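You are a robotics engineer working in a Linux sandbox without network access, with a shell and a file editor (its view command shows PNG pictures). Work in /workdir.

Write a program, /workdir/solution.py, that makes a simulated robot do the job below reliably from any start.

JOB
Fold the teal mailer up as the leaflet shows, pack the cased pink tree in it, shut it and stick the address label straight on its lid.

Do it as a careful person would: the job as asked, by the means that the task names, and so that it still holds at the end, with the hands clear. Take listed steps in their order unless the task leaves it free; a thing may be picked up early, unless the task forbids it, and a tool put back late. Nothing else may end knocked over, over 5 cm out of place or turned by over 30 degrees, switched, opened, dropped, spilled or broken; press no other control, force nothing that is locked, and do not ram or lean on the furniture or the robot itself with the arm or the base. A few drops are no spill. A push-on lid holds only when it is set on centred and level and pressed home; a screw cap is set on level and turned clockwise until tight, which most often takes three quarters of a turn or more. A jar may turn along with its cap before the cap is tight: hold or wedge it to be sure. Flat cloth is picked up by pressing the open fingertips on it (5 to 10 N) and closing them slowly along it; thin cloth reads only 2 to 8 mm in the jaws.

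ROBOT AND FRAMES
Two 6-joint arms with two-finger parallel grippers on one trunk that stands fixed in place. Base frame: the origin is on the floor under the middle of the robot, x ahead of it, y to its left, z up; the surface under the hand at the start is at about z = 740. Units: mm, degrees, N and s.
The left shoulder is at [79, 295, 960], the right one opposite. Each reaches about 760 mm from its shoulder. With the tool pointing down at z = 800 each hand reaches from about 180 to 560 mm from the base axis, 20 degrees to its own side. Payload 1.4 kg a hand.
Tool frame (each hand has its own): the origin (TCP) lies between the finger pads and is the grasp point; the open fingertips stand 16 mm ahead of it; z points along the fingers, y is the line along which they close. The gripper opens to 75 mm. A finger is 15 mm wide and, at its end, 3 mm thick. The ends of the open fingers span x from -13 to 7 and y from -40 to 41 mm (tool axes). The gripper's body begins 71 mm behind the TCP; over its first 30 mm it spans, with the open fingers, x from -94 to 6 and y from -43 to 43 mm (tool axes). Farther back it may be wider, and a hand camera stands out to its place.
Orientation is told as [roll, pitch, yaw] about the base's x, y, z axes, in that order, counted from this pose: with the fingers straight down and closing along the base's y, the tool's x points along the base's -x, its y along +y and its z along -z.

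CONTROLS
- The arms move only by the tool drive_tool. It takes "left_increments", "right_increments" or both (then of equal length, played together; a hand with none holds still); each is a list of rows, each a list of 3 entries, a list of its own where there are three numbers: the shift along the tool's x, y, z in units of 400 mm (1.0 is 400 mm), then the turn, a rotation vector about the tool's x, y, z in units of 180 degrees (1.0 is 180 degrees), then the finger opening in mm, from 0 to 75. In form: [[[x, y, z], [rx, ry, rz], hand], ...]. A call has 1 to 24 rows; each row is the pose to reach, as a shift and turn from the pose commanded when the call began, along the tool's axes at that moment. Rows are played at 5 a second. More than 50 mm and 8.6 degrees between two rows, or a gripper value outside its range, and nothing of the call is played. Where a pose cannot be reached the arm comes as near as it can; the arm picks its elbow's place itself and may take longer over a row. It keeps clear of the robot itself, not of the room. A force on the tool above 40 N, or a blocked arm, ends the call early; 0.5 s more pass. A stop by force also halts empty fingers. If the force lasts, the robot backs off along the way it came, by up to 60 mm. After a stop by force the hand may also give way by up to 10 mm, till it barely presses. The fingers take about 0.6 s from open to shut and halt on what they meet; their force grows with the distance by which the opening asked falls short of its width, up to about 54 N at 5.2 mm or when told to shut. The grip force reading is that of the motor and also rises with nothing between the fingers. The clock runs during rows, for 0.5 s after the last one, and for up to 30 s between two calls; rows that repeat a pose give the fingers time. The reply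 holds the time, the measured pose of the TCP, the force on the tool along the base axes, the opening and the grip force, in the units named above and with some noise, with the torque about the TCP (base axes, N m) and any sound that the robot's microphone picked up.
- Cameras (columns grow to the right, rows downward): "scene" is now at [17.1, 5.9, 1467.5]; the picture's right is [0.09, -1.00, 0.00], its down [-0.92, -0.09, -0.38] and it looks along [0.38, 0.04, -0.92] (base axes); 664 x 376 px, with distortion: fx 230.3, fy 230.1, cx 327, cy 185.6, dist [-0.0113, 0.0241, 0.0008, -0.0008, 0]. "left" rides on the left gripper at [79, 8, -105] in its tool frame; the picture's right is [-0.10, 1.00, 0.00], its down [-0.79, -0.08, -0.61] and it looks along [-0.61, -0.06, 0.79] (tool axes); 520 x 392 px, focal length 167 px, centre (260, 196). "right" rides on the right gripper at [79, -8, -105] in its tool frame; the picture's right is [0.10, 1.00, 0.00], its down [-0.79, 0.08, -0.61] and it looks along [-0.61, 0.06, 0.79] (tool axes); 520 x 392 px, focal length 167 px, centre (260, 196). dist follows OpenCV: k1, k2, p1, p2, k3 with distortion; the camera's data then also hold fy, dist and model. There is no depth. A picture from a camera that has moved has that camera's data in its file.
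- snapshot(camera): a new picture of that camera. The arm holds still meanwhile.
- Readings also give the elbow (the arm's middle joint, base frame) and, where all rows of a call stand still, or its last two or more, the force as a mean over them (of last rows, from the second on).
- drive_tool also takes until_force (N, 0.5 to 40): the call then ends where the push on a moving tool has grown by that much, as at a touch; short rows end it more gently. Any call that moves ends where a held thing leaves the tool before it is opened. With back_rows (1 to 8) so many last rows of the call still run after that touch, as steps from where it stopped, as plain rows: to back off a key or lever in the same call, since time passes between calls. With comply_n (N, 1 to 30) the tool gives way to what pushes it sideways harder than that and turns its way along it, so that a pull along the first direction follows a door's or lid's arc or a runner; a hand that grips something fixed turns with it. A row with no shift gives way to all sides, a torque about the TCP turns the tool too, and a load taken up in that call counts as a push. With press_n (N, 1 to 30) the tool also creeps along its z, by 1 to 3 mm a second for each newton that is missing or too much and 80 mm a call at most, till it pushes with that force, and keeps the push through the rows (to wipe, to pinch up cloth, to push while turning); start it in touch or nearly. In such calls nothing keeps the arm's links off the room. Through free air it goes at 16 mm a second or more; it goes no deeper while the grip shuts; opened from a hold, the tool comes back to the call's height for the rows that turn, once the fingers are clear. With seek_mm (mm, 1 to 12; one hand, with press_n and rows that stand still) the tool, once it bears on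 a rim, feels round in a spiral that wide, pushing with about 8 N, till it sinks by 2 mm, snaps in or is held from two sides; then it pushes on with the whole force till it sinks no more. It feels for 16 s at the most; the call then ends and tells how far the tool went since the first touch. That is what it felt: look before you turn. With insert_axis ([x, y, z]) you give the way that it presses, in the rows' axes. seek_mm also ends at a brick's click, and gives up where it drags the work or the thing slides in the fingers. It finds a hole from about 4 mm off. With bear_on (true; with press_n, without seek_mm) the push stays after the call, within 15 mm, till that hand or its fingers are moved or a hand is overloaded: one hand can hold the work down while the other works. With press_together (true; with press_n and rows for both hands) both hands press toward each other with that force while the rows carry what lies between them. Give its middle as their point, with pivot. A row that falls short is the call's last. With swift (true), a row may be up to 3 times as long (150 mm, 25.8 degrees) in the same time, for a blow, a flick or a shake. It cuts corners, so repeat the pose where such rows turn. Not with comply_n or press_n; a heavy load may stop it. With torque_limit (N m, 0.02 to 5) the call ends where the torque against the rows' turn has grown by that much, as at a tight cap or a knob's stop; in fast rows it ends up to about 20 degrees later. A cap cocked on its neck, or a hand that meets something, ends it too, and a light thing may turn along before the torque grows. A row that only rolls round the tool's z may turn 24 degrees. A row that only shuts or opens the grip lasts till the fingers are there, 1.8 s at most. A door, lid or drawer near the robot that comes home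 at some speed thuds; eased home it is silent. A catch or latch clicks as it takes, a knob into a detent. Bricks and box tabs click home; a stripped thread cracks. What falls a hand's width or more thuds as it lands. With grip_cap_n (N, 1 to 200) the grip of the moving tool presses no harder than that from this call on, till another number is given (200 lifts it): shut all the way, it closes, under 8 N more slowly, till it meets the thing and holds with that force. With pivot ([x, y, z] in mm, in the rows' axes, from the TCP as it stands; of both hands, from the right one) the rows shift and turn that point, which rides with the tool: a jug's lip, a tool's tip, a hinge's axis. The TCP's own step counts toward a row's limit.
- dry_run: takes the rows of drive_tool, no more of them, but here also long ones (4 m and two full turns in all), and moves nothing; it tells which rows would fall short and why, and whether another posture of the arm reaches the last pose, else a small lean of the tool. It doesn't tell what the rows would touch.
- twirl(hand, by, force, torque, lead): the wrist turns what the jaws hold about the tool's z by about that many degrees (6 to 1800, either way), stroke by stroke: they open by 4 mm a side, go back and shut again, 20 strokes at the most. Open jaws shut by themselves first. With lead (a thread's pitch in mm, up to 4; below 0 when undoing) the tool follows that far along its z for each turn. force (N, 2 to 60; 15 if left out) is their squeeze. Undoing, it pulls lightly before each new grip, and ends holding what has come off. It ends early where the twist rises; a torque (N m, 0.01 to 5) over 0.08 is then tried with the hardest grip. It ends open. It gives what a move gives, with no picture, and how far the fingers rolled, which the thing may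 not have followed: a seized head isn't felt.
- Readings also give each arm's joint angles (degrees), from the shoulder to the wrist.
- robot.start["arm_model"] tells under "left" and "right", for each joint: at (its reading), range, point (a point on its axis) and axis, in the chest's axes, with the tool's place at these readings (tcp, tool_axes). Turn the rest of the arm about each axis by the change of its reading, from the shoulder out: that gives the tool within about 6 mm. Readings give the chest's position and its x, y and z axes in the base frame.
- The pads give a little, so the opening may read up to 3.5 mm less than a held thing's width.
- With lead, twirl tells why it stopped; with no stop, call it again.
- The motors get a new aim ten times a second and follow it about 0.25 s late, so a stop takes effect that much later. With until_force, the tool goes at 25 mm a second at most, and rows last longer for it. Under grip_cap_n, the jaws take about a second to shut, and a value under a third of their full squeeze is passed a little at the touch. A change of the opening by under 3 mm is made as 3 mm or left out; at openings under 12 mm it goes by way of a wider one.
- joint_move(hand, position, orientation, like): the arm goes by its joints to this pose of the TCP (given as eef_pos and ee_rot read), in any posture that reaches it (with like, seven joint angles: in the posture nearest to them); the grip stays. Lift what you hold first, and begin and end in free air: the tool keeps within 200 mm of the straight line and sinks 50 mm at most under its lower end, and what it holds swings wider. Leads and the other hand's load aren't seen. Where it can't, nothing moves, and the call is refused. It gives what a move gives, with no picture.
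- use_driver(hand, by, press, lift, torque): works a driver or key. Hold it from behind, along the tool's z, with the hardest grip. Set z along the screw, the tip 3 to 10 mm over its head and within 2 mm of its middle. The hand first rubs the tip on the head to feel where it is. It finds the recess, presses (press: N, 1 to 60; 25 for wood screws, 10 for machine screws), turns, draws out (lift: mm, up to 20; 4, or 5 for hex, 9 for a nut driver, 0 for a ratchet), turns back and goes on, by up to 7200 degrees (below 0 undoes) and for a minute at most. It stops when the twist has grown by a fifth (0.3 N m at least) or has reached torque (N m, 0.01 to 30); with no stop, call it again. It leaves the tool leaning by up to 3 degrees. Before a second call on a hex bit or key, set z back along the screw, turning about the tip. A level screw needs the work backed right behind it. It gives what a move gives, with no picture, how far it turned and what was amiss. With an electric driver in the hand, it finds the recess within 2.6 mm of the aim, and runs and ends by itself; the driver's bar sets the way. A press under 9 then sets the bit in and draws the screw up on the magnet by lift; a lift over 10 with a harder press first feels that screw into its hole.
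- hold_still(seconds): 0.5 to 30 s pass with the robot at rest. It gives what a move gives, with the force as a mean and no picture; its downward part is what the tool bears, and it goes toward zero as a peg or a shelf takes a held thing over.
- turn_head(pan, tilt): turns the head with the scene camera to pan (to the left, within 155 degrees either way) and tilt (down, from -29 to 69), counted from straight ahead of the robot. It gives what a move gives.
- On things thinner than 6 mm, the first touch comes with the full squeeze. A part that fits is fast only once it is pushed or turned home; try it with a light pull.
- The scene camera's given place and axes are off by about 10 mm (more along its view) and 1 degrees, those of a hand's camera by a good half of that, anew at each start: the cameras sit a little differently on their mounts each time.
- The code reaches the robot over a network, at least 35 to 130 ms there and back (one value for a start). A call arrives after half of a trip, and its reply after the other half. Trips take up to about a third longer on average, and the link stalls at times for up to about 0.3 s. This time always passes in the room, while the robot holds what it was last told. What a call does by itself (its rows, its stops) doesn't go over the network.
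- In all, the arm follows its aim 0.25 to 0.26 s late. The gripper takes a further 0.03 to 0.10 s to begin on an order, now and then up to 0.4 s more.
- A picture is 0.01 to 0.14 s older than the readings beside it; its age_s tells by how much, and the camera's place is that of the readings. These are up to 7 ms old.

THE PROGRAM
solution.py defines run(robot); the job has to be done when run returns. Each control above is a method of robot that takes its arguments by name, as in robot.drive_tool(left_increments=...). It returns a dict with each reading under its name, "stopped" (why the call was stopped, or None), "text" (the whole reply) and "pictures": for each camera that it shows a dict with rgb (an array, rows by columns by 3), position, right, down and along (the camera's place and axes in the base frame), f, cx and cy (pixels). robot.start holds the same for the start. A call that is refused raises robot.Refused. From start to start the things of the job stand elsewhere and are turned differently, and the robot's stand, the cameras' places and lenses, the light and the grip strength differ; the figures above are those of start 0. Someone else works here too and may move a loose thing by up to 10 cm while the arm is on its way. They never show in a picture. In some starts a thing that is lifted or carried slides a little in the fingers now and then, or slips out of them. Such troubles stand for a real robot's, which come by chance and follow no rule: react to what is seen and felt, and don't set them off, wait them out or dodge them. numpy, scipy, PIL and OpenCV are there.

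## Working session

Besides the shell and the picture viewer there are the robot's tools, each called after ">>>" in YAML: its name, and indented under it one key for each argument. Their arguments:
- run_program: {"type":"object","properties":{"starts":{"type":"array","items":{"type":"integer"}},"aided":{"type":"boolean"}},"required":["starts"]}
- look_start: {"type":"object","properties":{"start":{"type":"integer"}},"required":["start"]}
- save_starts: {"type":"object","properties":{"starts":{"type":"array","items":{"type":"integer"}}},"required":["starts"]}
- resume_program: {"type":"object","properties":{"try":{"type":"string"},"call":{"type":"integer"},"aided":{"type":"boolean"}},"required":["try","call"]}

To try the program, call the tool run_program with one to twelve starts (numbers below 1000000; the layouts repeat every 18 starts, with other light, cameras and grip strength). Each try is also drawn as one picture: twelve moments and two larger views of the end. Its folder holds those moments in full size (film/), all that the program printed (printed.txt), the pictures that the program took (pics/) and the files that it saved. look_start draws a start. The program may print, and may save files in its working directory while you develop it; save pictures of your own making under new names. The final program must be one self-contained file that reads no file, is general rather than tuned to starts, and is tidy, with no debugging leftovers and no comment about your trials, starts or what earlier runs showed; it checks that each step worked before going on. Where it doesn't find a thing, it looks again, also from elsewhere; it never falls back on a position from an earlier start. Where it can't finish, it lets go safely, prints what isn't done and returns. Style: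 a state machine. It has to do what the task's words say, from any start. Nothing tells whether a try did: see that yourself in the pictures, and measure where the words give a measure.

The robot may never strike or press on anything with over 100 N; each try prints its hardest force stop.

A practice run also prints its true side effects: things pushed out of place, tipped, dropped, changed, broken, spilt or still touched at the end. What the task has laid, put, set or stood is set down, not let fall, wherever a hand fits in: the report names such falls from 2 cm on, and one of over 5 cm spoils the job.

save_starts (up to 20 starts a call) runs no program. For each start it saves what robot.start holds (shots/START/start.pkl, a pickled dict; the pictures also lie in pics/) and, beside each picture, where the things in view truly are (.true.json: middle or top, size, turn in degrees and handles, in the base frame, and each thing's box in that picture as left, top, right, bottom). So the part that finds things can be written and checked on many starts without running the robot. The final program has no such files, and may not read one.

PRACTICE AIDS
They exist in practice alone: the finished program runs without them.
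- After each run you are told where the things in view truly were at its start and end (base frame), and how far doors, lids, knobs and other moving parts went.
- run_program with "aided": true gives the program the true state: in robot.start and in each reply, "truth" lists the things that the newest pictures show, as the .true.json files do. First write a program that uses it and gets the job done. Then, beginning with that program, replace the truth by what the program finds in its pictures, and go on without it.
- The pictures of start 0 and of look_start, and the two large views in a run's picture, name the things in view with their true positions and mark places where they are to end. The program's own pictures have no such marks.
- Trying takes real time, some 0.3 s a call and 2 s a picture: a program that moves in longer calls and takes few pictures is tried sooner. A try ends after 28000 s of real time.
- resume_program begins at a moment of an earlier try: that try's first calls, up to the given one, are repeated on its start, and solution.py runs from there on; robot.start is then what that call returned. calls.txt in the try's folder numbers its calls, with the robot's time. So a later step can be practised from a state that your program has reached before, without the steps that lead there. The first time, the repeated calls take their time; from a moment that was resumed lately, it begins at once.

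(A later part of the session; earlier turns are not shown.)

```bash
cd /workdir && cat src/h_hands.py src/j_mover.py
```

```text
from g_paths import *

# ---------------------------------------------------------------------------
# Single actions of the hands
# ---------------------------------------------------------------------------

NOBODY = (np.array([[0, 0, 1e4]]), np.zeros(1))
LEVEL = np.array([1, 1, 0])
FOLLOWED = 0.8   # share of a dragging fingertip's way that the card follows


def bending(angles):
    """The share of a full bend's moment that a crease takes on its way from the first of these angles."""
    return (np.maximum(angles - angles[0], 0) / (140 - angles[0])) ** 0.7


class Hands(Body):
    def folds(self, side):
        """The crease angles, with that side named left."""
        return self.belief.folds[SAME_SIDE[side]]

    def park(self, hand):
        """Take a hand out of the way. There, in free air, it shows whether its command is still known."""
        pose = posed((300, 430 * SIDE[hand], 1020), 25 * SIDE[hand], -20)
        for _ in range(2):
            if norm((self.aim(hand) - pose)[:3, 3]) > 10:
                self.travel(hand, pose)
            if abs(self.arms[hand].goal - self.arms[hand].q).max() > 1.5:
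                self.arms[hand].adopt()

    def approach(self, plan):
        """Go to the first pose of a plan, and look from there to place the hand exactly."""
        self.travel(plan.hand, plan.poses[0], plan.path.gaps[0])
        if not self.look(plan.hand).good and not self.look('scene').good:
            raise Trouble('the mailer is not as it should be')
        self.arms[plan.hand].contact = plan.contact
        plan.refresh()
        self.settle(plan.hand, plan.poses[0])

    def follow(self, plan, first, last, gap=None, **options):
        gap = plan.path.gaps[first:last] if gap is None else gap
        return self.go(plan.hand, plan.poses[first:last], gap, **options)

    def bear(self, hand, newtons):
        self.go(hand, self.aim(hand), force=pressing(newtons), rest=1)

    def withdraw(self, hand, distance=30):
        self.go(hand, self.aim(hand) @ shift(0, 0, -distance))

    def hold(self, plan):
        """Hold the mailer, by a grip on its card or with shut fingertips."""
        if plan.path.gaps.any():
            self.take_card(plan)
            self.follow(plan, 2, 3, gap=0, pace=8, turn=3)
            if 'front' in plan.path.touching:
                self.belief.expect_fold('front', 90, 2)
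        else:
            self.approach(plan)
            self.follow(plan, 1, 2, pace=8)
        self.bear(plan.hand, plan.path.press)
        plan.place = self.tool(plan.hand)

    def leave(self, plan):
        """End a hold."""
        if plan.path.gaps.any():
            self.release(plan)
            if 'front' in plan.path.touching and not self.belief.locked[INDEX['front']]:
                self.belief.expect_fold('front', 85, 3)
        else:
            self.let_go(plan.hand)

    def lag(self, hand, direction):
        """How far the tool trails its aim along a direction, and the push that would make up for it."""
        arm = self.arms[hand]
        lag = (apply(self.aim(hand), arm.contact) - apply(self.tool(hand), arm.contact)) @ direction
        lever = levers(hand, arm.q, apply(arm.measured, arm.contact)) @ direction
        return lag, lag / (1e3 * lever ** 2 @ (1 / STIFFNESS + np.radians(FLEX)))

    def braced(self, hand, poses, gap, force, holder, **options):
        """Move a tool. The hand on a holder's plan, if there is one, pushes back; where the mailer gives way
        all the same, the tool goes after it."""
        if not holder:
            return self.go(hand, poses, gap, force, sliding=True, **options)
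        other, share = holder.hand, holder.path.lever * LEVEL
        drift = apply(self.tool(other), PAD) - apply(holder.place, PAD)
        stroke = Stroke(shift(share * drift) @ poses, gap, force)
        brace = Stroke(len(stroke.poses) * [self.aim(other)], force=pressing(holder.path.press) - share * force)
        self.move({other: brace, hand: stroke}, **options)

    def strive(self, hand, poses, gaps, pushes, limit=8.0, ways=None, holder=None, bias=0):
        """Follow poses against about these forces along the way; push more or less as the tool trails or leads.
        Returns how far it trails at the end."""
        arm, extra = self.arms[hand], 0.0
        if ways is None:
            ways = unit(np.diff(apply(np.concatenate([[self.aim(hand)], poses]), arm.contact), axis=0))
        steps = list(zip(poses, np.broadcast_to(gaps, len(poses)), np.broadcast_to(pushes, len(poses)), ways))
        for i, (pose, gap, push, way) in enumerate(steps):
            for _ in range(4):
                force = np.clip(push + extra, -1, limit)
                self.braced(hand, pose, gap, force * way + bias, holder, pace=10, turn=4, rest=1)
                lag, missing = self.lag(hand, way)
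                extra = np.clip(extra + 0.8 * missing, -1 - push, limit - push)
                if lag < (4.5 if i < len(steps) - 1 else 1.2) or force == limit:
                    break
        return lag

    def drag(self, plans, boxes):
        """Slide the mailer through these poses under a fingertip of each hand. The tips slip a little,
        so each part of the way begins with a look."""
        for plan in plans:
            self.hold(plan)
        for i, box in enumerate([*boxes, boxes[-1], boxes[-1]]):
            start, strokes = self.belief.box, {}
            miss = spot(inv(start) @ box)
            if i >= len(boxes) and norm(miss * (1, 1, 2.5)) < 7:
                break
            tips = np.array([apply(self.tool(plan.hand), TIP) for plan in plans])
            for plan, tip, way in zip(plans, tips, (carry(box @ inv(start), tips) - tips) / FOLLOWED):
                pose = shift(way) @ nudge(vec(0, 0, 0, 0, 0, miss[2]), apply(self.aim(plan.hand), TIP))
                force = plan.path.press * (0.5 * way / max(norm(way), 8) - (0, 0, 1))
                strokes[plan.hand] = Stroke([self.aim(plan.hand), pose @ self.aim(plan.hand)], force=force)
            self.move(strokes, pace=10, turn=3, rest=1)
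            moved = tips + FOLLOWED * (np.array([apply(self.tool(plan.hand), TIP) for plan in plans]) - tips)
            turn = wrap(atand(*(moved[1] - moved[0])[1::-1]) - atand(*(tips[1] - tips[0])[1::-1]))
            self.belief.expect_box(shift(moved.mean(0)) @ spin(0, 0, turn) @ shift(-tips.mean(0)) @ start, 4, 2.5)
            if not any(self.look(camera).good for camera in ('scene', *SIDE)):
                break
        for plan in plans:
            self.let_go(plan.hand)
        self.belief.expect_box(None, 2, 1)

    def let_go(self, hand, height=15):
        """Take the push off a fingertip where it is, and lift it."""
        here = self.tool(hand)
        self.go(hand, [here, shift(0, 0, height) @ here], rest=1)

    def take_card(self, plan):
        """Shut the fingers on the card at a plan's second pose; gently, if they meet it edgewise."""
        width = plan.path.gaps[2]
        self.approach(plan)
        self.follow(plan, 1, 2, pace=10, rest=1)
        self.grip(plan.hand, width + 9, rest=0, grip_cap_n=45 if width < 9 else 14)
        self.grip(plan.hand, 0, rest=4)
        if not max(width - 7, 1) < self.arms[plan.hand].opening < width + 6:
            raise Trouble('the fingers have missed the card')

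    def release(self, plan):
        """Let go of the card, and draw the hand off it the way it came."""
        hand = plan.hand
        self.go(hand, self.tool(hand))
        self.grip(hand, plan.path.gaps[0], rest=2, grip_cap_n=200)
        self.go(hand, self.aim(hand) @ inv(plan.local[1]) @ plan.local[0])

    def steer(self, plan, boxes):
        """Slide the mailer through these poses by its front wall."""
        self.take_card(plan)
        hold = inv(self.belief.box) @ plan.poses[2]
        self.go(plan.hand, boxes @ hold, pace=15, turn=4, rest=1)
        self.settle(plan.hand)
        self.belief.expect_box(boxes[-1], 4, 3)
        self.release(plan)

    def pinch(self, plan):
        """Crease a flat panel, so that its edge stands off the table; tells if the edge followed."""
        hand, arm, gaps = plan.hand, self.arms[plan.hand], plan.path.gaps
        self.approach(plan)
        self.settle(hand, plan.poses[1])
        self.follow(plan, 2, 3)
        self.bear(hand, plan.path.press)
        self.grip(hand, gaps[3], rest=1, grip_cap_n=14)
        inward = unit(apply(plan.poses[2], arm.contact) - apply(plan.poses[2], arm.contact * (1, -1, 1)))
        force = plan.path.press * (0.15 * inward - (0, 0, 1))
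        held = False
        with suppress(Slip):
            self.follow(plan, 3, -3, force=force, turn=2.5)
            if arm.opening > gaps[-1] + 0.7:
                self.follow(plan, -3, None, force=force, turn=3, rest=10)
            held = arm.opening > gaps[-1] + 0.7
            self.go(hand, self.tool(hand))
        self.grip(hand, 75, rest=1, grip_cap_n=200)
        self.go(hand, [shift(0, 0, 10) @ self.tool(hand), plan.poses[0]])
        return held

    def roll(self, plan, crease, stiffness=0):
        """Take a panel between the fingers, bend it over, bring it back to its rest and let go.
        The stiffness is the force that a full bend takes at the plan's point of contact."""
        hand, angles = plan.hand, plan.path.folds[:, INDEX[crease]]
        top = angles.argmax() + 1
        self.take_card(plan)
        if stiffness:
            self.strive(hand, plan.poses[2:top], 0, stiffness * bending(angles[2:top]))
        else:
            self.follow(plan, 2, top, gap=0, force=pressing(plan.path.press), pace=15, turn=4)
        self.wait(10)
        self.follow(plan, top, -1, gap=0, pace=15, turn=4)
        self.grip(hand, plan.path.gaps[-1], grip_cap_n=200)
        self.follow(plan, -1, None)

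    def poke(self, plan, holder, crease, stiffness, weight=0):
        """Push a panel round with a fingertip, lean on it with a weight if one is given, and ease it back."""
        angles, ways = plan.path.folds[:, INDEX[crease]], self.tangents(plan, crease)
        self.approach(plan)
        self.strive(plan.hand, plan.poses[1:], 0, stiffness * bending(angles[1:]), 2 * stiffness, ways[1:], holder)
        if weight:
            self.follow(plan, -1, None, force=weight * unit(ways[-1] + pressing(1.3)), rest=3)
        self.wait(3)
        self.braced(plan.hand, plan.poses[angles > rest_angle(angles[-1]) - 15][::-1], 0, (0, 0, 0), holder, pace=10)
        self.withdraw(plan.hand, 35)

    def tangents(self, plan, crease):
        """For each stage, the way in which the end of a wall moves as it rises."""
        i = INDEX[crease]
        normals = np.array([folded(folds)[i, :3, 2] for folds in plan.path.folds])
        return normals @ (self.belief.box @ MIRROR[plan.side])[:3, :3].T

    def roll_top(self, plan):
        hand, ways = plan.hand, self.tangents(plan, 'left outer')
        self.approach(plan)
        self.settle(hand, plan.poses[1])
        self.look(hand)
        self.follow(plan, 2, 5, pace=8, rest=1)
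        self.follow(plan, 5, 6, gap=0, rest=3, grip_cap_n=200)
        if not 1 < self.arms[hand].opening < 9:
            raise Trouble('the fingers have missed the side')
        self.follow(plan, 6, 10, gap=0, force=pressing(3), pace=10, turn=4)
        self.wait(10)
        self.follow(plan, 10, 12, gap=0, pace=10, turn=4)
        self.strive(hand, plan.poses[12:15], 0, 1.5, 4, ways[12:15])
        self.follow(plan, 15, 16, gap=0, pace=10, turn=4)
        self.grip(hand, plan.path.gaps[-1])
        self.follow(plan, -1, None)

    def close_side(self, plan):
        """Tells if the tabs have clicked home."""
        hand, gaps, ways = plan.hand, plan.path.gaps, self.tangents(plan, 'left outer')
        inward, down, extra, clicks = ways[6], pressing(1), 0.0, self.clicks

        def reach(stage, gap, force, rest=2):
            self.go(hand, plan.poses[stage], gap, force, sliding=True, pace=8, turn=4, rest=rest)

        self.approach(plan)
        self.follow(plan, 1, 3, pace=10, grip_cap_n=25)
        self.strive(hand, plan.poses[3:7], 75, 1.8, 4, ways[3:7])
        for i in (7, 8):
            reach(i, gaps[i], 1.2 * inward)
        for i, push in zip(range(9, 13), (1, 2, 2.5, 2.5)):
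            for attempt in range(4):
                gap = gaps[i - 1] if attempt == 0 and i > 9 else gaps[i]
                reach(i, gap, 0.8 * inward + (push + extra) * down)
                lag, missing = self.lag(hand, down)
                extra = np.clip(extra + 0.8 * missing, -push, 8)
                if lag < 3 and gap == gaps[i]:
                    break
        for squeeze in (14, 10, 18, 14, 22, 12):
            reach(13, 22, 2 * down)
            self.grip(hand, 0, rest=6, grip_cap_n=20)
            self.lag(hand, down)
            reach(14, 0, 0 * down, 4)
            self.lag(hand, down)
            if self.clicks == clicks and self.arms[hand].opening < 13:
                self.grip(hand, 0, rest=4, grip_cap_n=squeeze)
                reach(15, 0, 16 * down)
                self.lag(hand, down)
                reach(16, 0, 19 * down, 3)
                self.lag(hand, down)
            if self.clicks > clicks:
                break
            self.go(hand, self.tool(hand), 22, sliding=True)
        self.go(hand, self.tool(hand), sliding=True)
        if self.clicks > clicks:
            self.grip(hand, 24, rest=2, grip_cap_n=200)
            self.go(hand, plan.poses[[15, 17]], pace=10)
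        else:
            self.grip(hand, 75, rest=4, grip_cap_n=200)
            self.go(hand, plan.poses[[9, 7, 4, 1, 0]], pace=10)
        return self.clicks > clicks

    def close_lid(self, plan):
        hand, gaps, ways = plan.hand, plan.path.gaps, self.tangents(plan, 'lid')
        inward = np.cross(ways, self.belief.box[:3, 1])
        self.approach(plan)
        self.settle(hand, plan.poses[1])
        self.strive(hand, plan.poses[2:5], gaps[2:5], (2, 3.5, 4.5), 9, inward[2:5])
        for i, push in zip(range(5, 10), (3.5, 2.8, 2, 1.2, 0.8)):
            self.strive(hand, plan.poses[i:i + 1], gaps[i], 1.3, 5, ways[i:i + 1], bias=push * inward[i])
        for i in (10, 11):
            self.follow(plan, i, i + 1, force=2.5 * ways[i], sliding=True, pace=5, turn=4, rest=1)
            self.lag(hand, ways[i])
        for share in (0.4, 1):
            self.follow(plan, 12, 13, force=pressing(share * plan.path.press), pace=5, rest=2)
            self.lag(hand, ways[12])
        self.wait(10)
        self.follow(plan, 12, 13, rest=1)
        self.follow(plan, 13, None, pace=5)
from itertools import chain
from i_case import *

# ---------------------------------------------------------------------------
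# Bringing the mailer to where the hands can work on it
# ---------------------------------------------------------------------------

SPACING = np.array([20.0, 20.0, 10.0])
LATTICE = (np.arange(240, 521, SPACING[0]), np.arange(-160, 241, SPACING[1]), np.arange(-180, 180, SPACING[2]))
SPOTS = grid(*LATTICE)
BOXES = on_table(*SPOTS.T)
EFFORT = np.array([1, 1, 2.5])   # mm of a fingertip's way for a mm or a degree of the mailer's
DRAG_POINTS = np.array([(0, 115, CARD), (0, -115, CARD), (-25, 0, CARD), (175, 50, CARD), (175, -50, CARD)])


def difference(spots, start):
    d = spots - start
    return vec(d[..., 0], d[..., 1], wrap(d[..., 2]))


def lattice_links():
    """Pairs of neighbouring spots."""
    index = np.arange(len(SPOTS)).reshape([len(axis) for axis in LATTICE])
    pairs = np.vstack([np.c_[index.ravel(), np.roll(index, step, (0, 1, 2)).ravel()]
                       for step in grid(*3 * [(-1, 0, 1)]).astype(int) if step.any()])
    return pairs[(abs(difference(SPOTS[pairs[:, 0]], SPOTS[pairs[:, 1]])) <= SPACING).all(1)]


LINKS = lattice_links()


class Option:
    """One way to share a job out: a path for one hand, and paths on which the other could hold the mailer."""

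    def __init__(self, hand, side, path, folds, holds=()):
        self.hand, self.side, self.path = hand, side, path
        mirror = SAME_SIDE[OTHER[hand]]
        passing = path.folds[1::2, SAME_SIDE[side]][:, mirror]
        self.holds = [hold for make in holds if (hold := make(folds[mirror], passing))]

    def leeway(self, body, boxes):
        room, other = self.path.leeway(body, self.hand, self.side, boxes), OTHER[self.hand]
        fit = room > 0
        if self.holds and fit.any():
            room[fit] = np.minimum(room[fit], np.max([hold.leeway(body, other, other, boxes[fit]) for hold in self.holds], 0))
        return room


class Mover(CaseHandler):
    def review(self):
        """Take both hands out of the way, and look at the mailer."""
        for hand in SIDE:
            self.park(hand)
        return self.look('scene')

    def free_round(self, boxes, folds):
        """How far the mailer at these poses is from other things, or from tipping off the table."""
        points = apply(folded(folds)[RIM_PANEL[::5]], RIM[::5])
        support = carry(boxes, grid((-25, 25), (-60, 60), [0]))[..., 0].min(-1) - self.room.edge
        things = [self.room.obstacles(carry(part, points)).min(-1) for part in np.array_split(boxes, 1 + len(boxes) // 2000)]
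        return np.minimum(np.concatenate(things), support)

    def routes(self):
        """Room round the mailer at each spot, the cost of getting there, and the spot before."""
        free = self.free_round(BOXES, self.belief.folds)
        toll = 1 + 4 * np.exp(-np.maximum(free, -12) / 8) + 1e3 * (free < -8)
        near = norm(difference(SPOTS, spot(self.belief.box)) * EFFORT)
        first = np.flatnonzero(near < near.min() + 20)
        lengths = np.r_[norm(difference(*SPOTS[LINKS.T]) * EFFORT), near[first] + 1]
        sources, targets = np.r_[LINKS[:, 0], 0 * first + len(SPOTS)], np.r_[LINKS[:, 1], first]
        graph = csr_array((lengths * toll[targets], (sources, targets)), 2 * (len(SPOTS) + 1,))
        cost, before = csgraph.dijkstra(graph, indices=len(SPOTS), return_predecessors=True)
        return free, cost[:-1], before

    def route(self, goal, before):
        """Poses from the present one to a spot, smoothed and evenly spaced."""
        steps = [goal]
        while before[steps[0]] < len(SPOTS):
            steps.insert(0, before[steps[0]])
        spots = np.vstack([spot(self.belief.box), SPOTS[steps]])
        spots[:, 2] = np.unwrap(spots[:, 2], period=360)
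        spots[1:-1] = (spots[:-2] + 2 * spots[1:-1] + spots[2:]) / 4
        way = np.r_[0, np.cumsum(norm(np.diff(spots, axis=0) * EFFORT))]
        marks = np.linspace(0, way[-1], int(way[-1] / 35) + 2)
        return on_table(*[np.interp(marks, way, column) for column in spots.T])

    def drag_plans(self, boxes):
        """Plans for a fingertip of each hand on the flat card, well apart, or None."""
        folds, stages = self.belief.folds, np.concatenate([boxes[:1], boxes])
        tips = carry(boxes, DRAG_POINTS)
        flat = (abs(DRAG_POINTS[:, 0]) < 59) | (self.belief.fold('back') < 4)
        usable = np.flatnonzero(flat & (tips[..., 0].min(0) > self.room.edge + 15))
        awkward = abs(tips[..., 0] - 400).max(0)
        pairs = [(a, b) for a in usable for b in usable if (tips[:, a, 1] - tips[:, b, 1]).min() > 50]
        pairs.sort(key=lambda p: awkward[list(p)].sum() - 1.5 * norm(DRAG_POINTS[p[0]] - DRAG_POINTS[p[1]]))
        for pair in pairs[:4]:
            plans, others = [], NOBODY
            for hand, point in zip(SIDE, DRAG_POINTS[list(pair)]):
                path = hold_path(folds, [point], ('bottom', 'lid', 'left outer', 'right outer'), 7, 42, len(boxes))
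                plans.append(Plan(self, hand, 'left', path, stages, others))
                if plans[-1].slack < 0:
                    break
                others = plans[-1].balls()
            else:
                return plans

    def steer_plan(self, boxes):
        plans = [Plan(self, hand, hand, handle_path(self.folds(hand), len(boxes)), np.concatenate([boxes[:1], boxes]),
                      self.balls(OTHER[hand])) for hand in SIDE]
        return min((plan for plan in plans if plan.slack >= 0), key=lambda plan: plan.cost, default=None)

    def advance(self, boxes):
        """Move the mailer along as much of a route as the hands can follow in one go; tells if that was all of it."""
        upright = self.belief.fold('front') > 60
        for count in range(min(len(boxes), 12 if upright else 5), 1, -1):
            plans = (self.steer_plan if upright else self.drag_plans)(boxes[:count])
            if plans:
                (self.steer if upright else self.drag)(plans, boxes[1:count])
                return count == len(boxes)
        raise Trouble('no hand can move the mailer')

    def bring(self, goal):
        """Move the mailer to a spot of the lattice, or as near as a few goes bring it."""
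        for _ in range(9):
            arrived = self.advance(self.route(goal, self.routes()[2]))
            self.review()
            if arrived and norm(difference(SPOTS[goal], spot(self.belief.box)) * EFFORT) < 18:
                return

    def cast(self, options, box, tolerance):
        """Plans for the working and the holding hand, or None."""
        plans = [(Plan(self, option.hand, option.side, option.path, box,
                       NOBODY if option.holds else self.balls(OTHER[option.hand])), option) for option in options]
        for plan, option in sorted(plans, key=lambda pair: pair[0].cost):
            if plan.slack < tolerance:
                continue
            if not option.holds:
                return plan, None
            hand, worker = OTHER[plan.hand], tuple(np.concatenate(part) for part in zip(*plan.balls()))
            for path in option.holds:
                holder = Plan(self, hand, hand, path, box, (len(path.gaps) - 1) * [NOBODY] + [worker])
                if holder.slack >= tolerance:
                    return plan, holder

    def best_spot(self, options, later):
        """A spot that suits these options, and as many of the jobs that follow as can share it."""
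        free, cost, _ = self.routes()
        spots = np.flatnonzero((free > 8) & (cost < 5e3) & (abs(SPOTS[:, 2]) <= 60))
        rooms = [np.full(len(SPOTS), 99.0)]
        for job in chain([options], later):
            room = np.full(len(SPOTS), -99.0)
            room[spots] = np.max([option.leeway(self, BOXES[spots]) for option in job], 0)
            spots = spots[room[spots] > 1]
            if not len(spots):
                break
            rooms.append(np.minimum(rooms[-1], room))
        merit = np.sum([np.where(room > 1, 6 + np.minimum(room, 12) / len(rooms), 0) for room in rooms[1:]], 0) - cost / 60
        merit[(rooms[1:] or [0 * cost])[0] <= 1] = -np.inf
        for tolerance in (0, -2):
            left = merit.copy()
            for _ in range(12):
                goal = left.argmax()
                if left[goal] > -np.inf and self.cast(options, BOXES[goal], tolerance):
                    return goal
                left[norm(difference(SPOTS, SPOTS[goal]) * EFFORT) < 40] = -np.inf
        raise Trouble('there is no place where the hands can do it')

    def arrange(self, options, later=()):
        """Plans for a job; the mailer is first moved if it does not lie well for any of the options."""
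        for tolerance in (-0.5, -2, -2.5):
            plans = self.cast(options(), self.belief.box, tolerance)
            if plans:
                return plans
            self.bring(self.best_spot(options(), later))
        raise Trouble('the mailer does not come to lie where the hands can do it')
```

```bash
cd /workdir && cat src/e_body.py src/d_belief.py
```

```text
from contextlib import suppress
from scipy.sparse import csgraph, csr_array
from scipy.spatial.distance import cdist
from dd_room import *

# ---------------------------------------------------------------------------
# Moving the arms to true poses, and looking
# ---------------------------------------------------------------------------

RAISED = np.array([-20, -5, 90, 75, 90, 0.0])   # joint angles of an arm that is high over the table


class Trouble(Exception):
    """A step has not gone as it should."""


class Slip(Trouble):
    """What a hand held has left it."""


class Stroke:
    """Poses for a tool to pass, with its opening and the force that its point `at` exerts at each."""

    def __init__(self, poses, gap=None, force=(0, 0, 0), at=None):
        self.poses, self.at = np.reshape(poses, (-1, 4, 4)), at
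        self.gaps = None if gap is None else np.broadcast_to(gap, len(self.poses))
        self.forces = np.broadcast_to(force, (len(self.poses), 3))


class Arm:
    def __init__(self, hand, start):
        self.hand, self.gap, self.held = hand, 75.0, np.zeros((0, 4))
        self.read(start)
        self.adopt()
        self.given_mount = inv(self.measured) @ View(start['pictures'][hand]).given
        self.mount = self.given_mount

    def read(self, reply):
        R = Rotation.from_euler('xyz', reply[f'{self.hand}_ee_rot'], degrees=True)
        self.measured = shift(reply[f'{self.hand}_eef_pos']) @ spin(R.as_rotvec(degrees=True)) @ DOWN
        self.q = inverse(self.hand, self.measured)
        self.opening = reply[f'{self.hand}_finger_gap']

    def adopt(self):
        """Take the measured pose as the commanded one."""
        self.command, self.goal = self.measured, self.q
        self.force, self.contact, self.lead = np.zeros(3), TIP, np.zeros(6)

    @property
    def load(self):
        """Torques of the motors beyond the arm's weight."""
        return STIFFNESS * np.radians(inverse(self.hand, self.command) - self.q)

    def lead_rows(self, goals):
        """How far each joint's command has to be ahead of it, against friction."""
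        leads = []
        for step in np.diff(np.vstack([self.goal, goals]), axis=0):
            moving = abs(step) > 0.02
            self.lead = np.where(moving, np.clip(self.lead + 2 * step, -FRICTION, FRICTION), self.lead)
            leads.append(self.lead)
        return np.array(leads)


def loaded(hand, q, contact, force):
    """The joint commands with which a point of the tool exerts a force while the arm stands at q."""
    torques = (levers(hand, q, apply(forward(hand, q), contact)) @ force[..., None])[..., 0]
    return q + torques * (FLEX + np.degrees(1 / STIFFNESS))


def plate_distance(points):
    return (points @ PLATE[:, :3].T + PLATE[:, 3]).max(-1)


def ball_distance(points, centres, radii):
    flat = points.reshape(-1, 3)
    parts = np.array_split(flat, 1 + len(flat) * len(radii) // 10 ** 6)
    return np.concatenate([(cdist(part, centres) - radii).min(1) for part in parts]).reshape(points.shape[:-1])


def row_count(A, B, pace, turn):
    return int(np.ceil(max(norm(B[:3, 3] - A[:3, 3]) / pace, norm(rotvec(inv(A) @ B)) / turn, 1e-6)))


class Body:
    """The robot together with what is believed about it and the mailer."""

    def __init__(self, robot):
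        self.robot, self.belief, self.room = robot, Belief(), None
        self.arms = {hand: Arm(hand, robot.start) for hand in SIDE}
        self.random, self.clicks = np.random.default_rng(0), 0

    def call(self, control, **arguments):
        try:
            reply = getattr(self.robot, control)(**arguments)
        except self.robot.Refused as refusal:
            raise Trouble(f'{control} was refused: {refusal}')
        if 'time_s' in reply:
            for arm in self.arms.values():
                arm.read(reply)
        self.clicks += sum(line.count('click') for line in reply['text'].splitlines() if line.startswith('heard'))
        return reply

    def tool(self, hand):
        arm = self.arms[hand]
        return self.belief.tool(hand, arm.q, arm.load)

    def aim(self, hand):
        return self.belief.tool(hand, self.arms[hand].goal)

    def balls_at(self, hand, q, gap, load=0):
        """Balls that cover an arm and what it holds."""
        (centres, radii), held = self.belief.balls(hand, q, gap, load), self.arms[hand].held
        return np.concatenate([centres, carry(self.belief.tool(hand, q, load), held[:, :3])], -2), np.r_[radii, held[:, 3]]

    def balls(self, hand):
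        arm = self.arms[hand]
        return self.balls_at(hand, arm.q, max(arm.opening, 0), arm.load)

    def wait(self, seconds):
        for part in np.diff(np.linspace(0, seconds, int(np.ceil(seconds / 30)) + 1)):
            self.call('hold_still', seconds=float(part))

    def play(self, tracks, rest=0, **options):
        """Play rows of (joint goals, openings, forces) for one hand or both; returns the replies' text."""
        commands, gaps = {}, {}
        for hand, (goals, openings, forces) in tracks.items():
            arm = self.arms[hand]
            q = loaded(hand, goals, arm.contact, forces) + arm.lead_rows(goals)
            commands[hand] = np.concatenate([[arm.command], forward(hand, np.clip(q, Q_MIN + 1, Q_MAX - 1))])
            gaps[hand] = np.clip(openings, 0, 75)
            arm.goal, arm.gap, arm.force = goals[-1], gaps[hand][-1], forces[-1]
        rows = []
        for i in range(len(goals)):
            count = max(row_count(C[i], C[i + 1], 48, 8.4) for C in commands.values())
            rows += [{hand: (blend(C[i], C[i + 1], (k + 1) / count), gaps[hand][i]) for hand, C in commands.items()}
                     for k in range(count)]
        rows += rest * rows[-1:]
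        text = ''
        for first in range(0, len(rows), 24):
            chunk = rows[first:first + 24]
            for hand in tracks:
                steps = inv(self.arms[hand].command) @ np.array([row[hand][0] for row in chunk])
                options[f'{hand}_increments'] = [
                    [(step[:3, 3] / 400).tolist(), (rotvec(step) / 180).tolist(), float(row[hand][1])]
                    for step, row in zip(steps, chunk)]
            reply = self.call('drive_tool', **options)
            text += reply['text']
            if reply['stopped'] or 'out of reach' in reply['text']:
                for hand in tracks:
                    self.arms[hand].adopt()
                reason = reply['stopped'] or 'out of reach'
                raise (Slip if 'left the tool' in reason else Trouble)(f'a move ended early: {reason}')
            for hand in tracks:
                self.arms[hand].command = chunk[-1][hand][0]
        return text

    def move(self, strokes, pace=20, turn=5, rest=0, **options):
        """Move the tools along straight lines through the poses of their strokes."""
        keys = {}
        for hand, stroke in strokes.items():
            arm = self.arms[hand]
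            arm.contact = arm.contact if stroke.at is None else stroke.at
            gaps = np.full(len(stroke.poses), arm.gap) if stroke.gaps is None else stroke.gaps
            keys[hand] = (np.concatenate([[self.aim(hand)], stroke.poses]), np.r_[arm.gap, gaps],
                          np.vstack([arm.force, stroke.forces]))
        parts = {hand: [] for hand in keys}
        for i in range(len(stroke.poses)):
            count = max(max(row_count(poses[i], poses[i + 1], pace, turn), int(norm(forces[i + 1] - forces[i]) / 5))
                        for poses, _, forces in keys.values())
            t = np.arange(1, count + 1) / count
            for hand, (poses, gaps, forces) in keys.items():
                goals = self.belief.joints(hand, blend(poses[i], poses[i + 1], t))
                if joint_margin(goals).min() < -6:
                    raise Trouble(f'the {hand} hand cannot follow its path')
                parts[hand].append((goals, gaps[i] + t * (gaps[i + 1] - gaps[i]),
                                    forces[i] + t[:, None] * (forces[i + 1] - forces[i])))
        return self.play({hand: [np.concatenate(p) for p in zip(*parts[hand])] for hand in parts}, rest, **options)

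    def go(self, hand, poses, gap=None, force=(0, 0, 0), at=None, sliding=False, **options):
        """Move one tool. Where card is meant to be sliding in the fingers, a stop for that is passed over."""
        stroke = Stroke(poses, gap, force, at)
        for _ in range(4 * sliding):
            with suppress(Slip):
                return self.move({hand: stroke}, **options)
            stroke = Stroke(stroke.poses[-1], None if gap is None else stroke.gaps[-1], stroke.forces[-1])
        return self.move({hand: stroke}, **options)

    def grip(self, hand, gap, rest=3, **options):
        arm = self.arms[hand]
        return self.play({hand: (arm.goal[None], np.array([gap]), arm.force[None])}, rest, **options)

    def settle(self, hand, pose=None, within=0.8):
        """In free air, trim the command until the fingertips are where they should be."""
        arm = self.arms[hand]
        if pose is not None:
            self.go(hand, pose, rest=1)
        for _ in range(4):
            if norm(apply(arm.measured, TIP) - apply(forward(hand, arm.goal), TIP)) < within:
                return
            miss = arm.goal - arm.q
            arm.lead = np.clip(arm.lead + miss + 0.5 * FRICTION * np.sign(miss) * (abs(miss) > 0.08), -1.2, 1.2)
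            self.grip(hand, arm.gap, rest=1)

    def distances(self, centres, others):
        """Distances of points from the things on the table, the table, the plate and the other arm's balls."""
        table = centres[..., 2] - TABLE
        things = self.room.obstacles(centres) if self.room else table
        return things, table, plate_distance(centres), ball_distance(centres, *others) - 10

    def clearance(self, hand, q, gap):
        """Distances of an arm at the readings q from the mailer, and those other distances."""
        centres, radii = self.balls_at(hand, q, gap)
        card = card_distance(self.belief.box @ folded(self.belief.folds), centres).min(0)
        return (np.stack([card, *self.distances(centres, self.balls(OTHER[hand]))], -2) - radii).min(-1)

    def free_way(self, hand, start, end, gap):
        """Joint angles that lead through free air from one posture to another, by a road map whose roads are
        checked as they are needed. Near its ends the way may be about as tight as they are."""
        ends = np.array([start, end])
        tight, tools = np.minimum(self.clearance(hand, ends, gap), 25), self.belief.tool(hand, ends)
        marks = np.array([TIP, WRIST_CENTRE])

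        def lack(q):
            if not len(q):
                return np.zeros(0)
            away = norm(carry(self.belief.tool(hand, q), marks)[:, None] - carry(tools, marks)).mean(-1)
            needed = np.minimum((tight + away[..., None] / 8).min(1) - 3, 22)
            return np.maximum((needed - self.clearance(hand, q, gap)).max(1), -joint_margin(q))

        def road(a, b):
            return np.linspace(a, b, int(abs(b - a).max() / 1.5) + 2)[1:]

        if lack(road(start, end)).max() <= 0:
            return road(start, end)
        height, lean = grid((15, 40, 90, 150), (0, 0.5, 1)).T[..., None]
        above = shift(0, 0, (1 - lean) * height) @ tools @ shift(0, 0, -lean * height)
        share = np.array([0.15, 0.3, 0.6, 1])[:, None, None]
        nodes = np.vstack([ends, *self.belief.joints(hand, above), *(ends + share * (RAISED - ends)),
                           *(ends + share * (RAISED - ends) * (0, 1, 1, 1, 0, 0))])
        for allowed in (0, 0, 0, 3, 6, 12):
            nodes = nodes[(lack(nodes) <= allowed) | (np.arange(len(nodes)) < 2)]
            nodes = nodes[np.r_[:min(len(nodes), 40), max(len(nodes) - 40, 40):len(nodes)]]
            lengths, checked = cdist(*2 * [nodes * (1, 1, 1, 0.6, 0.6, 0.4)]) ** 1.2 + 8, set()
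            first, second = np.triu_indices(len(nodes), 1)
            for t in (0.5, 0.25, 0.75):
                free = lack(nodes[first] + t * (nodes[second] - nodes[first])) <= allowed
                lengths[first[~free], second[~free]] = lengths[second[~free], first[~free]] = 0
                first, second = first[free], second[free]
            for _ in range(100):
                before, chain = csgraph.dijkstra(lengths, indices=1, return_predecessors=True)[1], [0]
                while chain[-1] not in (1, -9999):
                    chain.append(before[chain[-1]])
                if chain[-1] != 1:
                    break
                for a, b in zip(chain, chain[1:]):
                    if (a, b) not in checked and lack(road(nodes[a], nodes[b])).max() > allowed:
                        lengths[a, b] = lengths[b, a] = 0
                        break
                    checked.add((a, b))
                else:
                    return np.vstack([road(nodes[a], nodes[b]) for a, b in zip(chain, chain[1:])])
            seeds = ends[self.random.integers(2, size=80)]
            seeds += self.random.random((80, 1)) ** 2 * (nodes[self.random.integers(len(nodes), size=80)] - seeds)
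            steps = self.random.normal((0, -0.4, -0.4, 0, 0, 0), 1, seeds.shape) * self.random.uniform(2, 15, (80, 1))
            nodes = np.vstack([nodes, seeds + steps])
        raise Trouble(f'no free way for the {hand} hand')

    def travel(self, hand, pose, gap=None):
        """Take a hand through free air to a pose, slowly where it passes near things."""
        arm = self.arms[hand]
        gap = arm.gap if gap is None else gap
        start, end = arm.goal, self.belief.joints(hand, pose)
        if joint_margin(end) < 0:
            raise Trouble(f'the {hand} hand cannot reach its place')
        if gap < arm.gap - 3:
            self.grip(hand, gap, rest=2)
        q = self.free_way(hand, start, end, arm.opening if len(arm.held) else arm.gap)
        tools = forward(hand, np.vstack([start, q]))
        haste = np.clip(self.clearance(hand, q, arm.gap)[:, :2].min(1) / 45, 0.3, 1)
        effort = np.cumsum(np.maximum(norm(np.diff(tools[:, :3, 3], axis=0)) / 36,
                                      norm(rotvec(inv(tools[:-1]) @ tools[1:])) / 8) / haste)
        marks = np.linspace(0, effort[-1], int(effort[-1]) + 2)[1:]
        q = vec(*[np.interp(marks, np.r_[0, effort], column) for column in np.vstack([start, q]).T])
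        self.play({hand: (q, np.full(len(q), arm.gap), np.zeros((len(q), 3)))}, rest=1)
        if gap != arm.gap:
            self.grip(hand, gap, rest=2)

    def snapshot(self, camera):
        return View(self.call('snapshot', camera=camera)['pictures'][camera])

    def camera(self, name, view, x=None):
        """The true pose of the camera that took a picture just now."""
        if name == 'scene':
            return self.belief.scene(view.given, x)
        arm = self.arms[name]
        return self.belief.tool(name, inverse(name, view.given @ inv(arm.given_mount)), arm.load, x) @ arm.mount

    def fit(self, name, view):
        parts = [self.balls(hand) for hand in SIDE]
        riding = np.concatenate([np.full(len(radii), hand == name) for hand, (_, radii) in zip(SIDE, parts)])
        noise = np.repeat((0.3, 0.03) if name == 'scene' else (0.7, 0.15), 3)
        return self.belief.fit(view, lambda x: self.camera(name, view, x),
                               [np.concatenate(p) for p in zip(*parts)], riding, noise)

    def look(self, name, view=None, guesses=()):
        """Learn from a picture if the mailer fits it. Each guess (crease angles by name) is tried too;
        a poor fit is tried again with more doubt and from other first guesses."""
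        view, belief = view or self.snapshot(name), self.belief
        belief.doubt()
        prior, spread, best = belief.x, belief.P, None
        loose = np.r_[belief.BOX, belief.FOLDS]
        for attempt in range(-len(guesses) - 1, 7):
            if attempt >= 0 and best.share > 0.8:
                break
            belief.x, belief.P = prior.copy(), spread.copy()
            if attempt >= 0:
                belief.doubt(3 + 2 * min(attempt, 4))
            if attempt >= 2:
                belief.x[loose] += self.random.multivariate_normal(0 * loose, belief.P[np.ix_(loose, loose)] / 2)
            if attempt < -1:
                for crease, angle in guesses[attempt + 1].items():
                    belief.expect_fold(crease, angle, 8)
            for _ in range(3):
                fit = self.fit(name, view)
                fit.start, step = (belief.x, belief.P), fit.gain @ fit.change
                if abs(step).max() < 3:
                    break
                belief.x = belief.x + step
            fit.merit = fit.share * fit.agrees.sum() / (1.1 if attempt >= 0 else 1)
            if best is None or fit.merit > best.merit:
                best = fit
        best.good = best.share > 0.55 and best.agrees.sum() > 30
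        belief.x, belief.P = best.start if best.good else (prior, spread)
        if best.good:
            belief.accept(best)
        return best
from c_sight import *

# ---------------------------------------------------------------------------
# What is believed about the arms, the cameras and the mailer: one Kalman filter
# ---------------------------------------------------------------------------

PLATE = np.array([(1, 0, 0, -165), (-1, 0, 0, -80), (0, 1, 0, -410), (0, -1, 0, -410), (0, 0, 1, -852),
                  (0, 0, -1, 785)], float)   # the plate that carries both arms


class Belief:
    JOINTS = {'left': slice(0, 6), 'right': slice(6, 12)}
    SEAT = {'left': slice(12, 18), 'right': slice(18, 24)}
    STAND, SCENE, BOX, FOLDS = slice(24, 30), slice(30, 36), slice(36, 42), slice(42, 42 + len(PANELS))

    def __init__(self):
        sigma = np.r_[2 * [1.5, 1.5, 1.5, 2, 2, 2], 2 * [1.5, 1.5, 1.5, 0.3, 0.3, 0.3], 5, 5, 5, 0.5, 0.7, 0.5,
                      10, 10, 14, 1, 1, 1, 20, 20, 0.1, 0.03, 0.03, 4, np.full(len(PANELS), 0.2)]
        self.x, self.P = np.zeros(len(sigma)), np.diag(sigma ** 2)
        self.x[self.STAND][4] = -0.6
        self.anchor, self.locked = on_table(0, 0, 0), np.arange(len(PANELS)) == INDEX['bottom']

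    def seat(self, hand, x):
        return nudge(x[..., self.STAND], (60, 0, 960)) @ nudge(x[..., self.SEAT[hand]], shoulder(hand))

    def links_at(self, hand, q, load, x=None):
        """The angles that the links truly have at the readings q."""
        x = self.x if x is None else x
        return q + x[..., self.JOINTS[hand]] - FLEX * (weight_torque(hand, q) + load)

    def tool(self, hand, q, load=0, x=None):
        x = self.x if x is None else x
        return self.seat(hand, x) @ forward(hand, self.links_at(hand, q, load, x))

    def joints(self, hand, M):
        """The readings at which the unloaded tool truly has the pose M."""
        q = inverse(hand, inv(self.seat(hand, self.x)) @ M) - self.x[self.JOINTS[hand]]
        return q + FLEX * weight_torque(hand, q)

    def balls(self, hand, q, gap, load=0):
        centres, radii = arm_balls(hand, self.links_at(hand, q, load), gap)
        return apply(self.seat(hand, self.x), centres), radii

    def scene(self, given, x=None):
        return given @ nudge((self.x if x is None else x)[..., self.SCENE])

    def box_at(self, x):
        return self.anchor @ nudge(x[..., self.BOX])

    @property
    def box(self):
        return self.box_at(self.x)

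    @property
    def folds(self):
        return self.x[self.FOLDS]

    def fold(self, name):
        return self.folds[INDEX[name]]

    def reset(self, index, value, sigma):
        self.x[index], self.P[index, :], self.P[:, index] = value, 0, 0
        self.P[index, index] = np.square(sigma)

    def expect_fold(self, name, angle, sigma):
        self.reset(self.FOLDS.start + INDEX[name], angle, sigma)

    def lock_fold(self, name, angle, sigma=0.5):
        self.expect_fold(name, angle, sigma)
        self.locked[INDEX[name]] = True

    def doubt(self, scale=1.0):
        """Creases that have been bent creep unless they are locked, and the mailer is easily nudged."""
        bent = np.minimum(abs(self.folds), 50)
        bent[INDEX['lid']] = bent[INDEX['back']] / 2
        index = np.r_[self.BOX, self.FOLDS]
        self.P[index, index] += np.square(scale * np.r_[0.15, 0.15, 0, 0, 0, 0.1, (0.1 + bent / 35) * ~self.locked])

    def expect_box(self, pose=None, slide=0.0, turn=0.0, tilt=0.05):
        """The mailer may have moved on the table, to about this pose."""
        self.anchor = on_table(*spot(self.box if pose is None else pose))
        index = self.BOX.start + np.arange(6)
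        self.x[index] = 0
        self.P[index, index] += np.square([slide, slide, 0, 0, 0, turn])
        self.reset(index[2:5], 0, [0.1 + tilt, tilt, tilt])

    def fit(self, view, camera_at, balls, riding, noise):
        """Fit the mailer to a picture. camera_at(x) is the camera's pose for states x;
        balls hide things, and those marked riding move with the camera."""
        states = self.x + 1e-3 * np.vstack([0 * self.x, np.eye(len(self.x))])
        cameras = inv(self.box_at(states)) @ camera_at(states)
        about = apply(cameras[0], (0, 0, 120))
        moves = cameras[1:] @ inv(cameras[0])
        H = np.c_[1e3 * (apply(moves, about) - about), 1e3 * rotvec(moves), np.eye(len(self.x))[:, self.FOLDS]].T
        prior = H @ self.P @ H.T + np.diag(np.r_[noise, np.full(len(PANELS), 0.2)] ** 2)
        centres = apply(inv(self.box), balls[0])

        def hiders(moved):
            return np.where(riding[:, None], apply(moved, centres), centres), balls[1]

        fit = Fit(view, cameras[0], self.folds, prior, about, hiders)
        fit.gain, fit.prior = self.P @ H.T @ inv(prior), prior
        return fit

    def accept(self, fit):
        self.x = self.x + fit.gain @ fit.change
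        self.P = self.P - fit.gain @ (fit.prior - fit.spread) @ fit.gain.T
```

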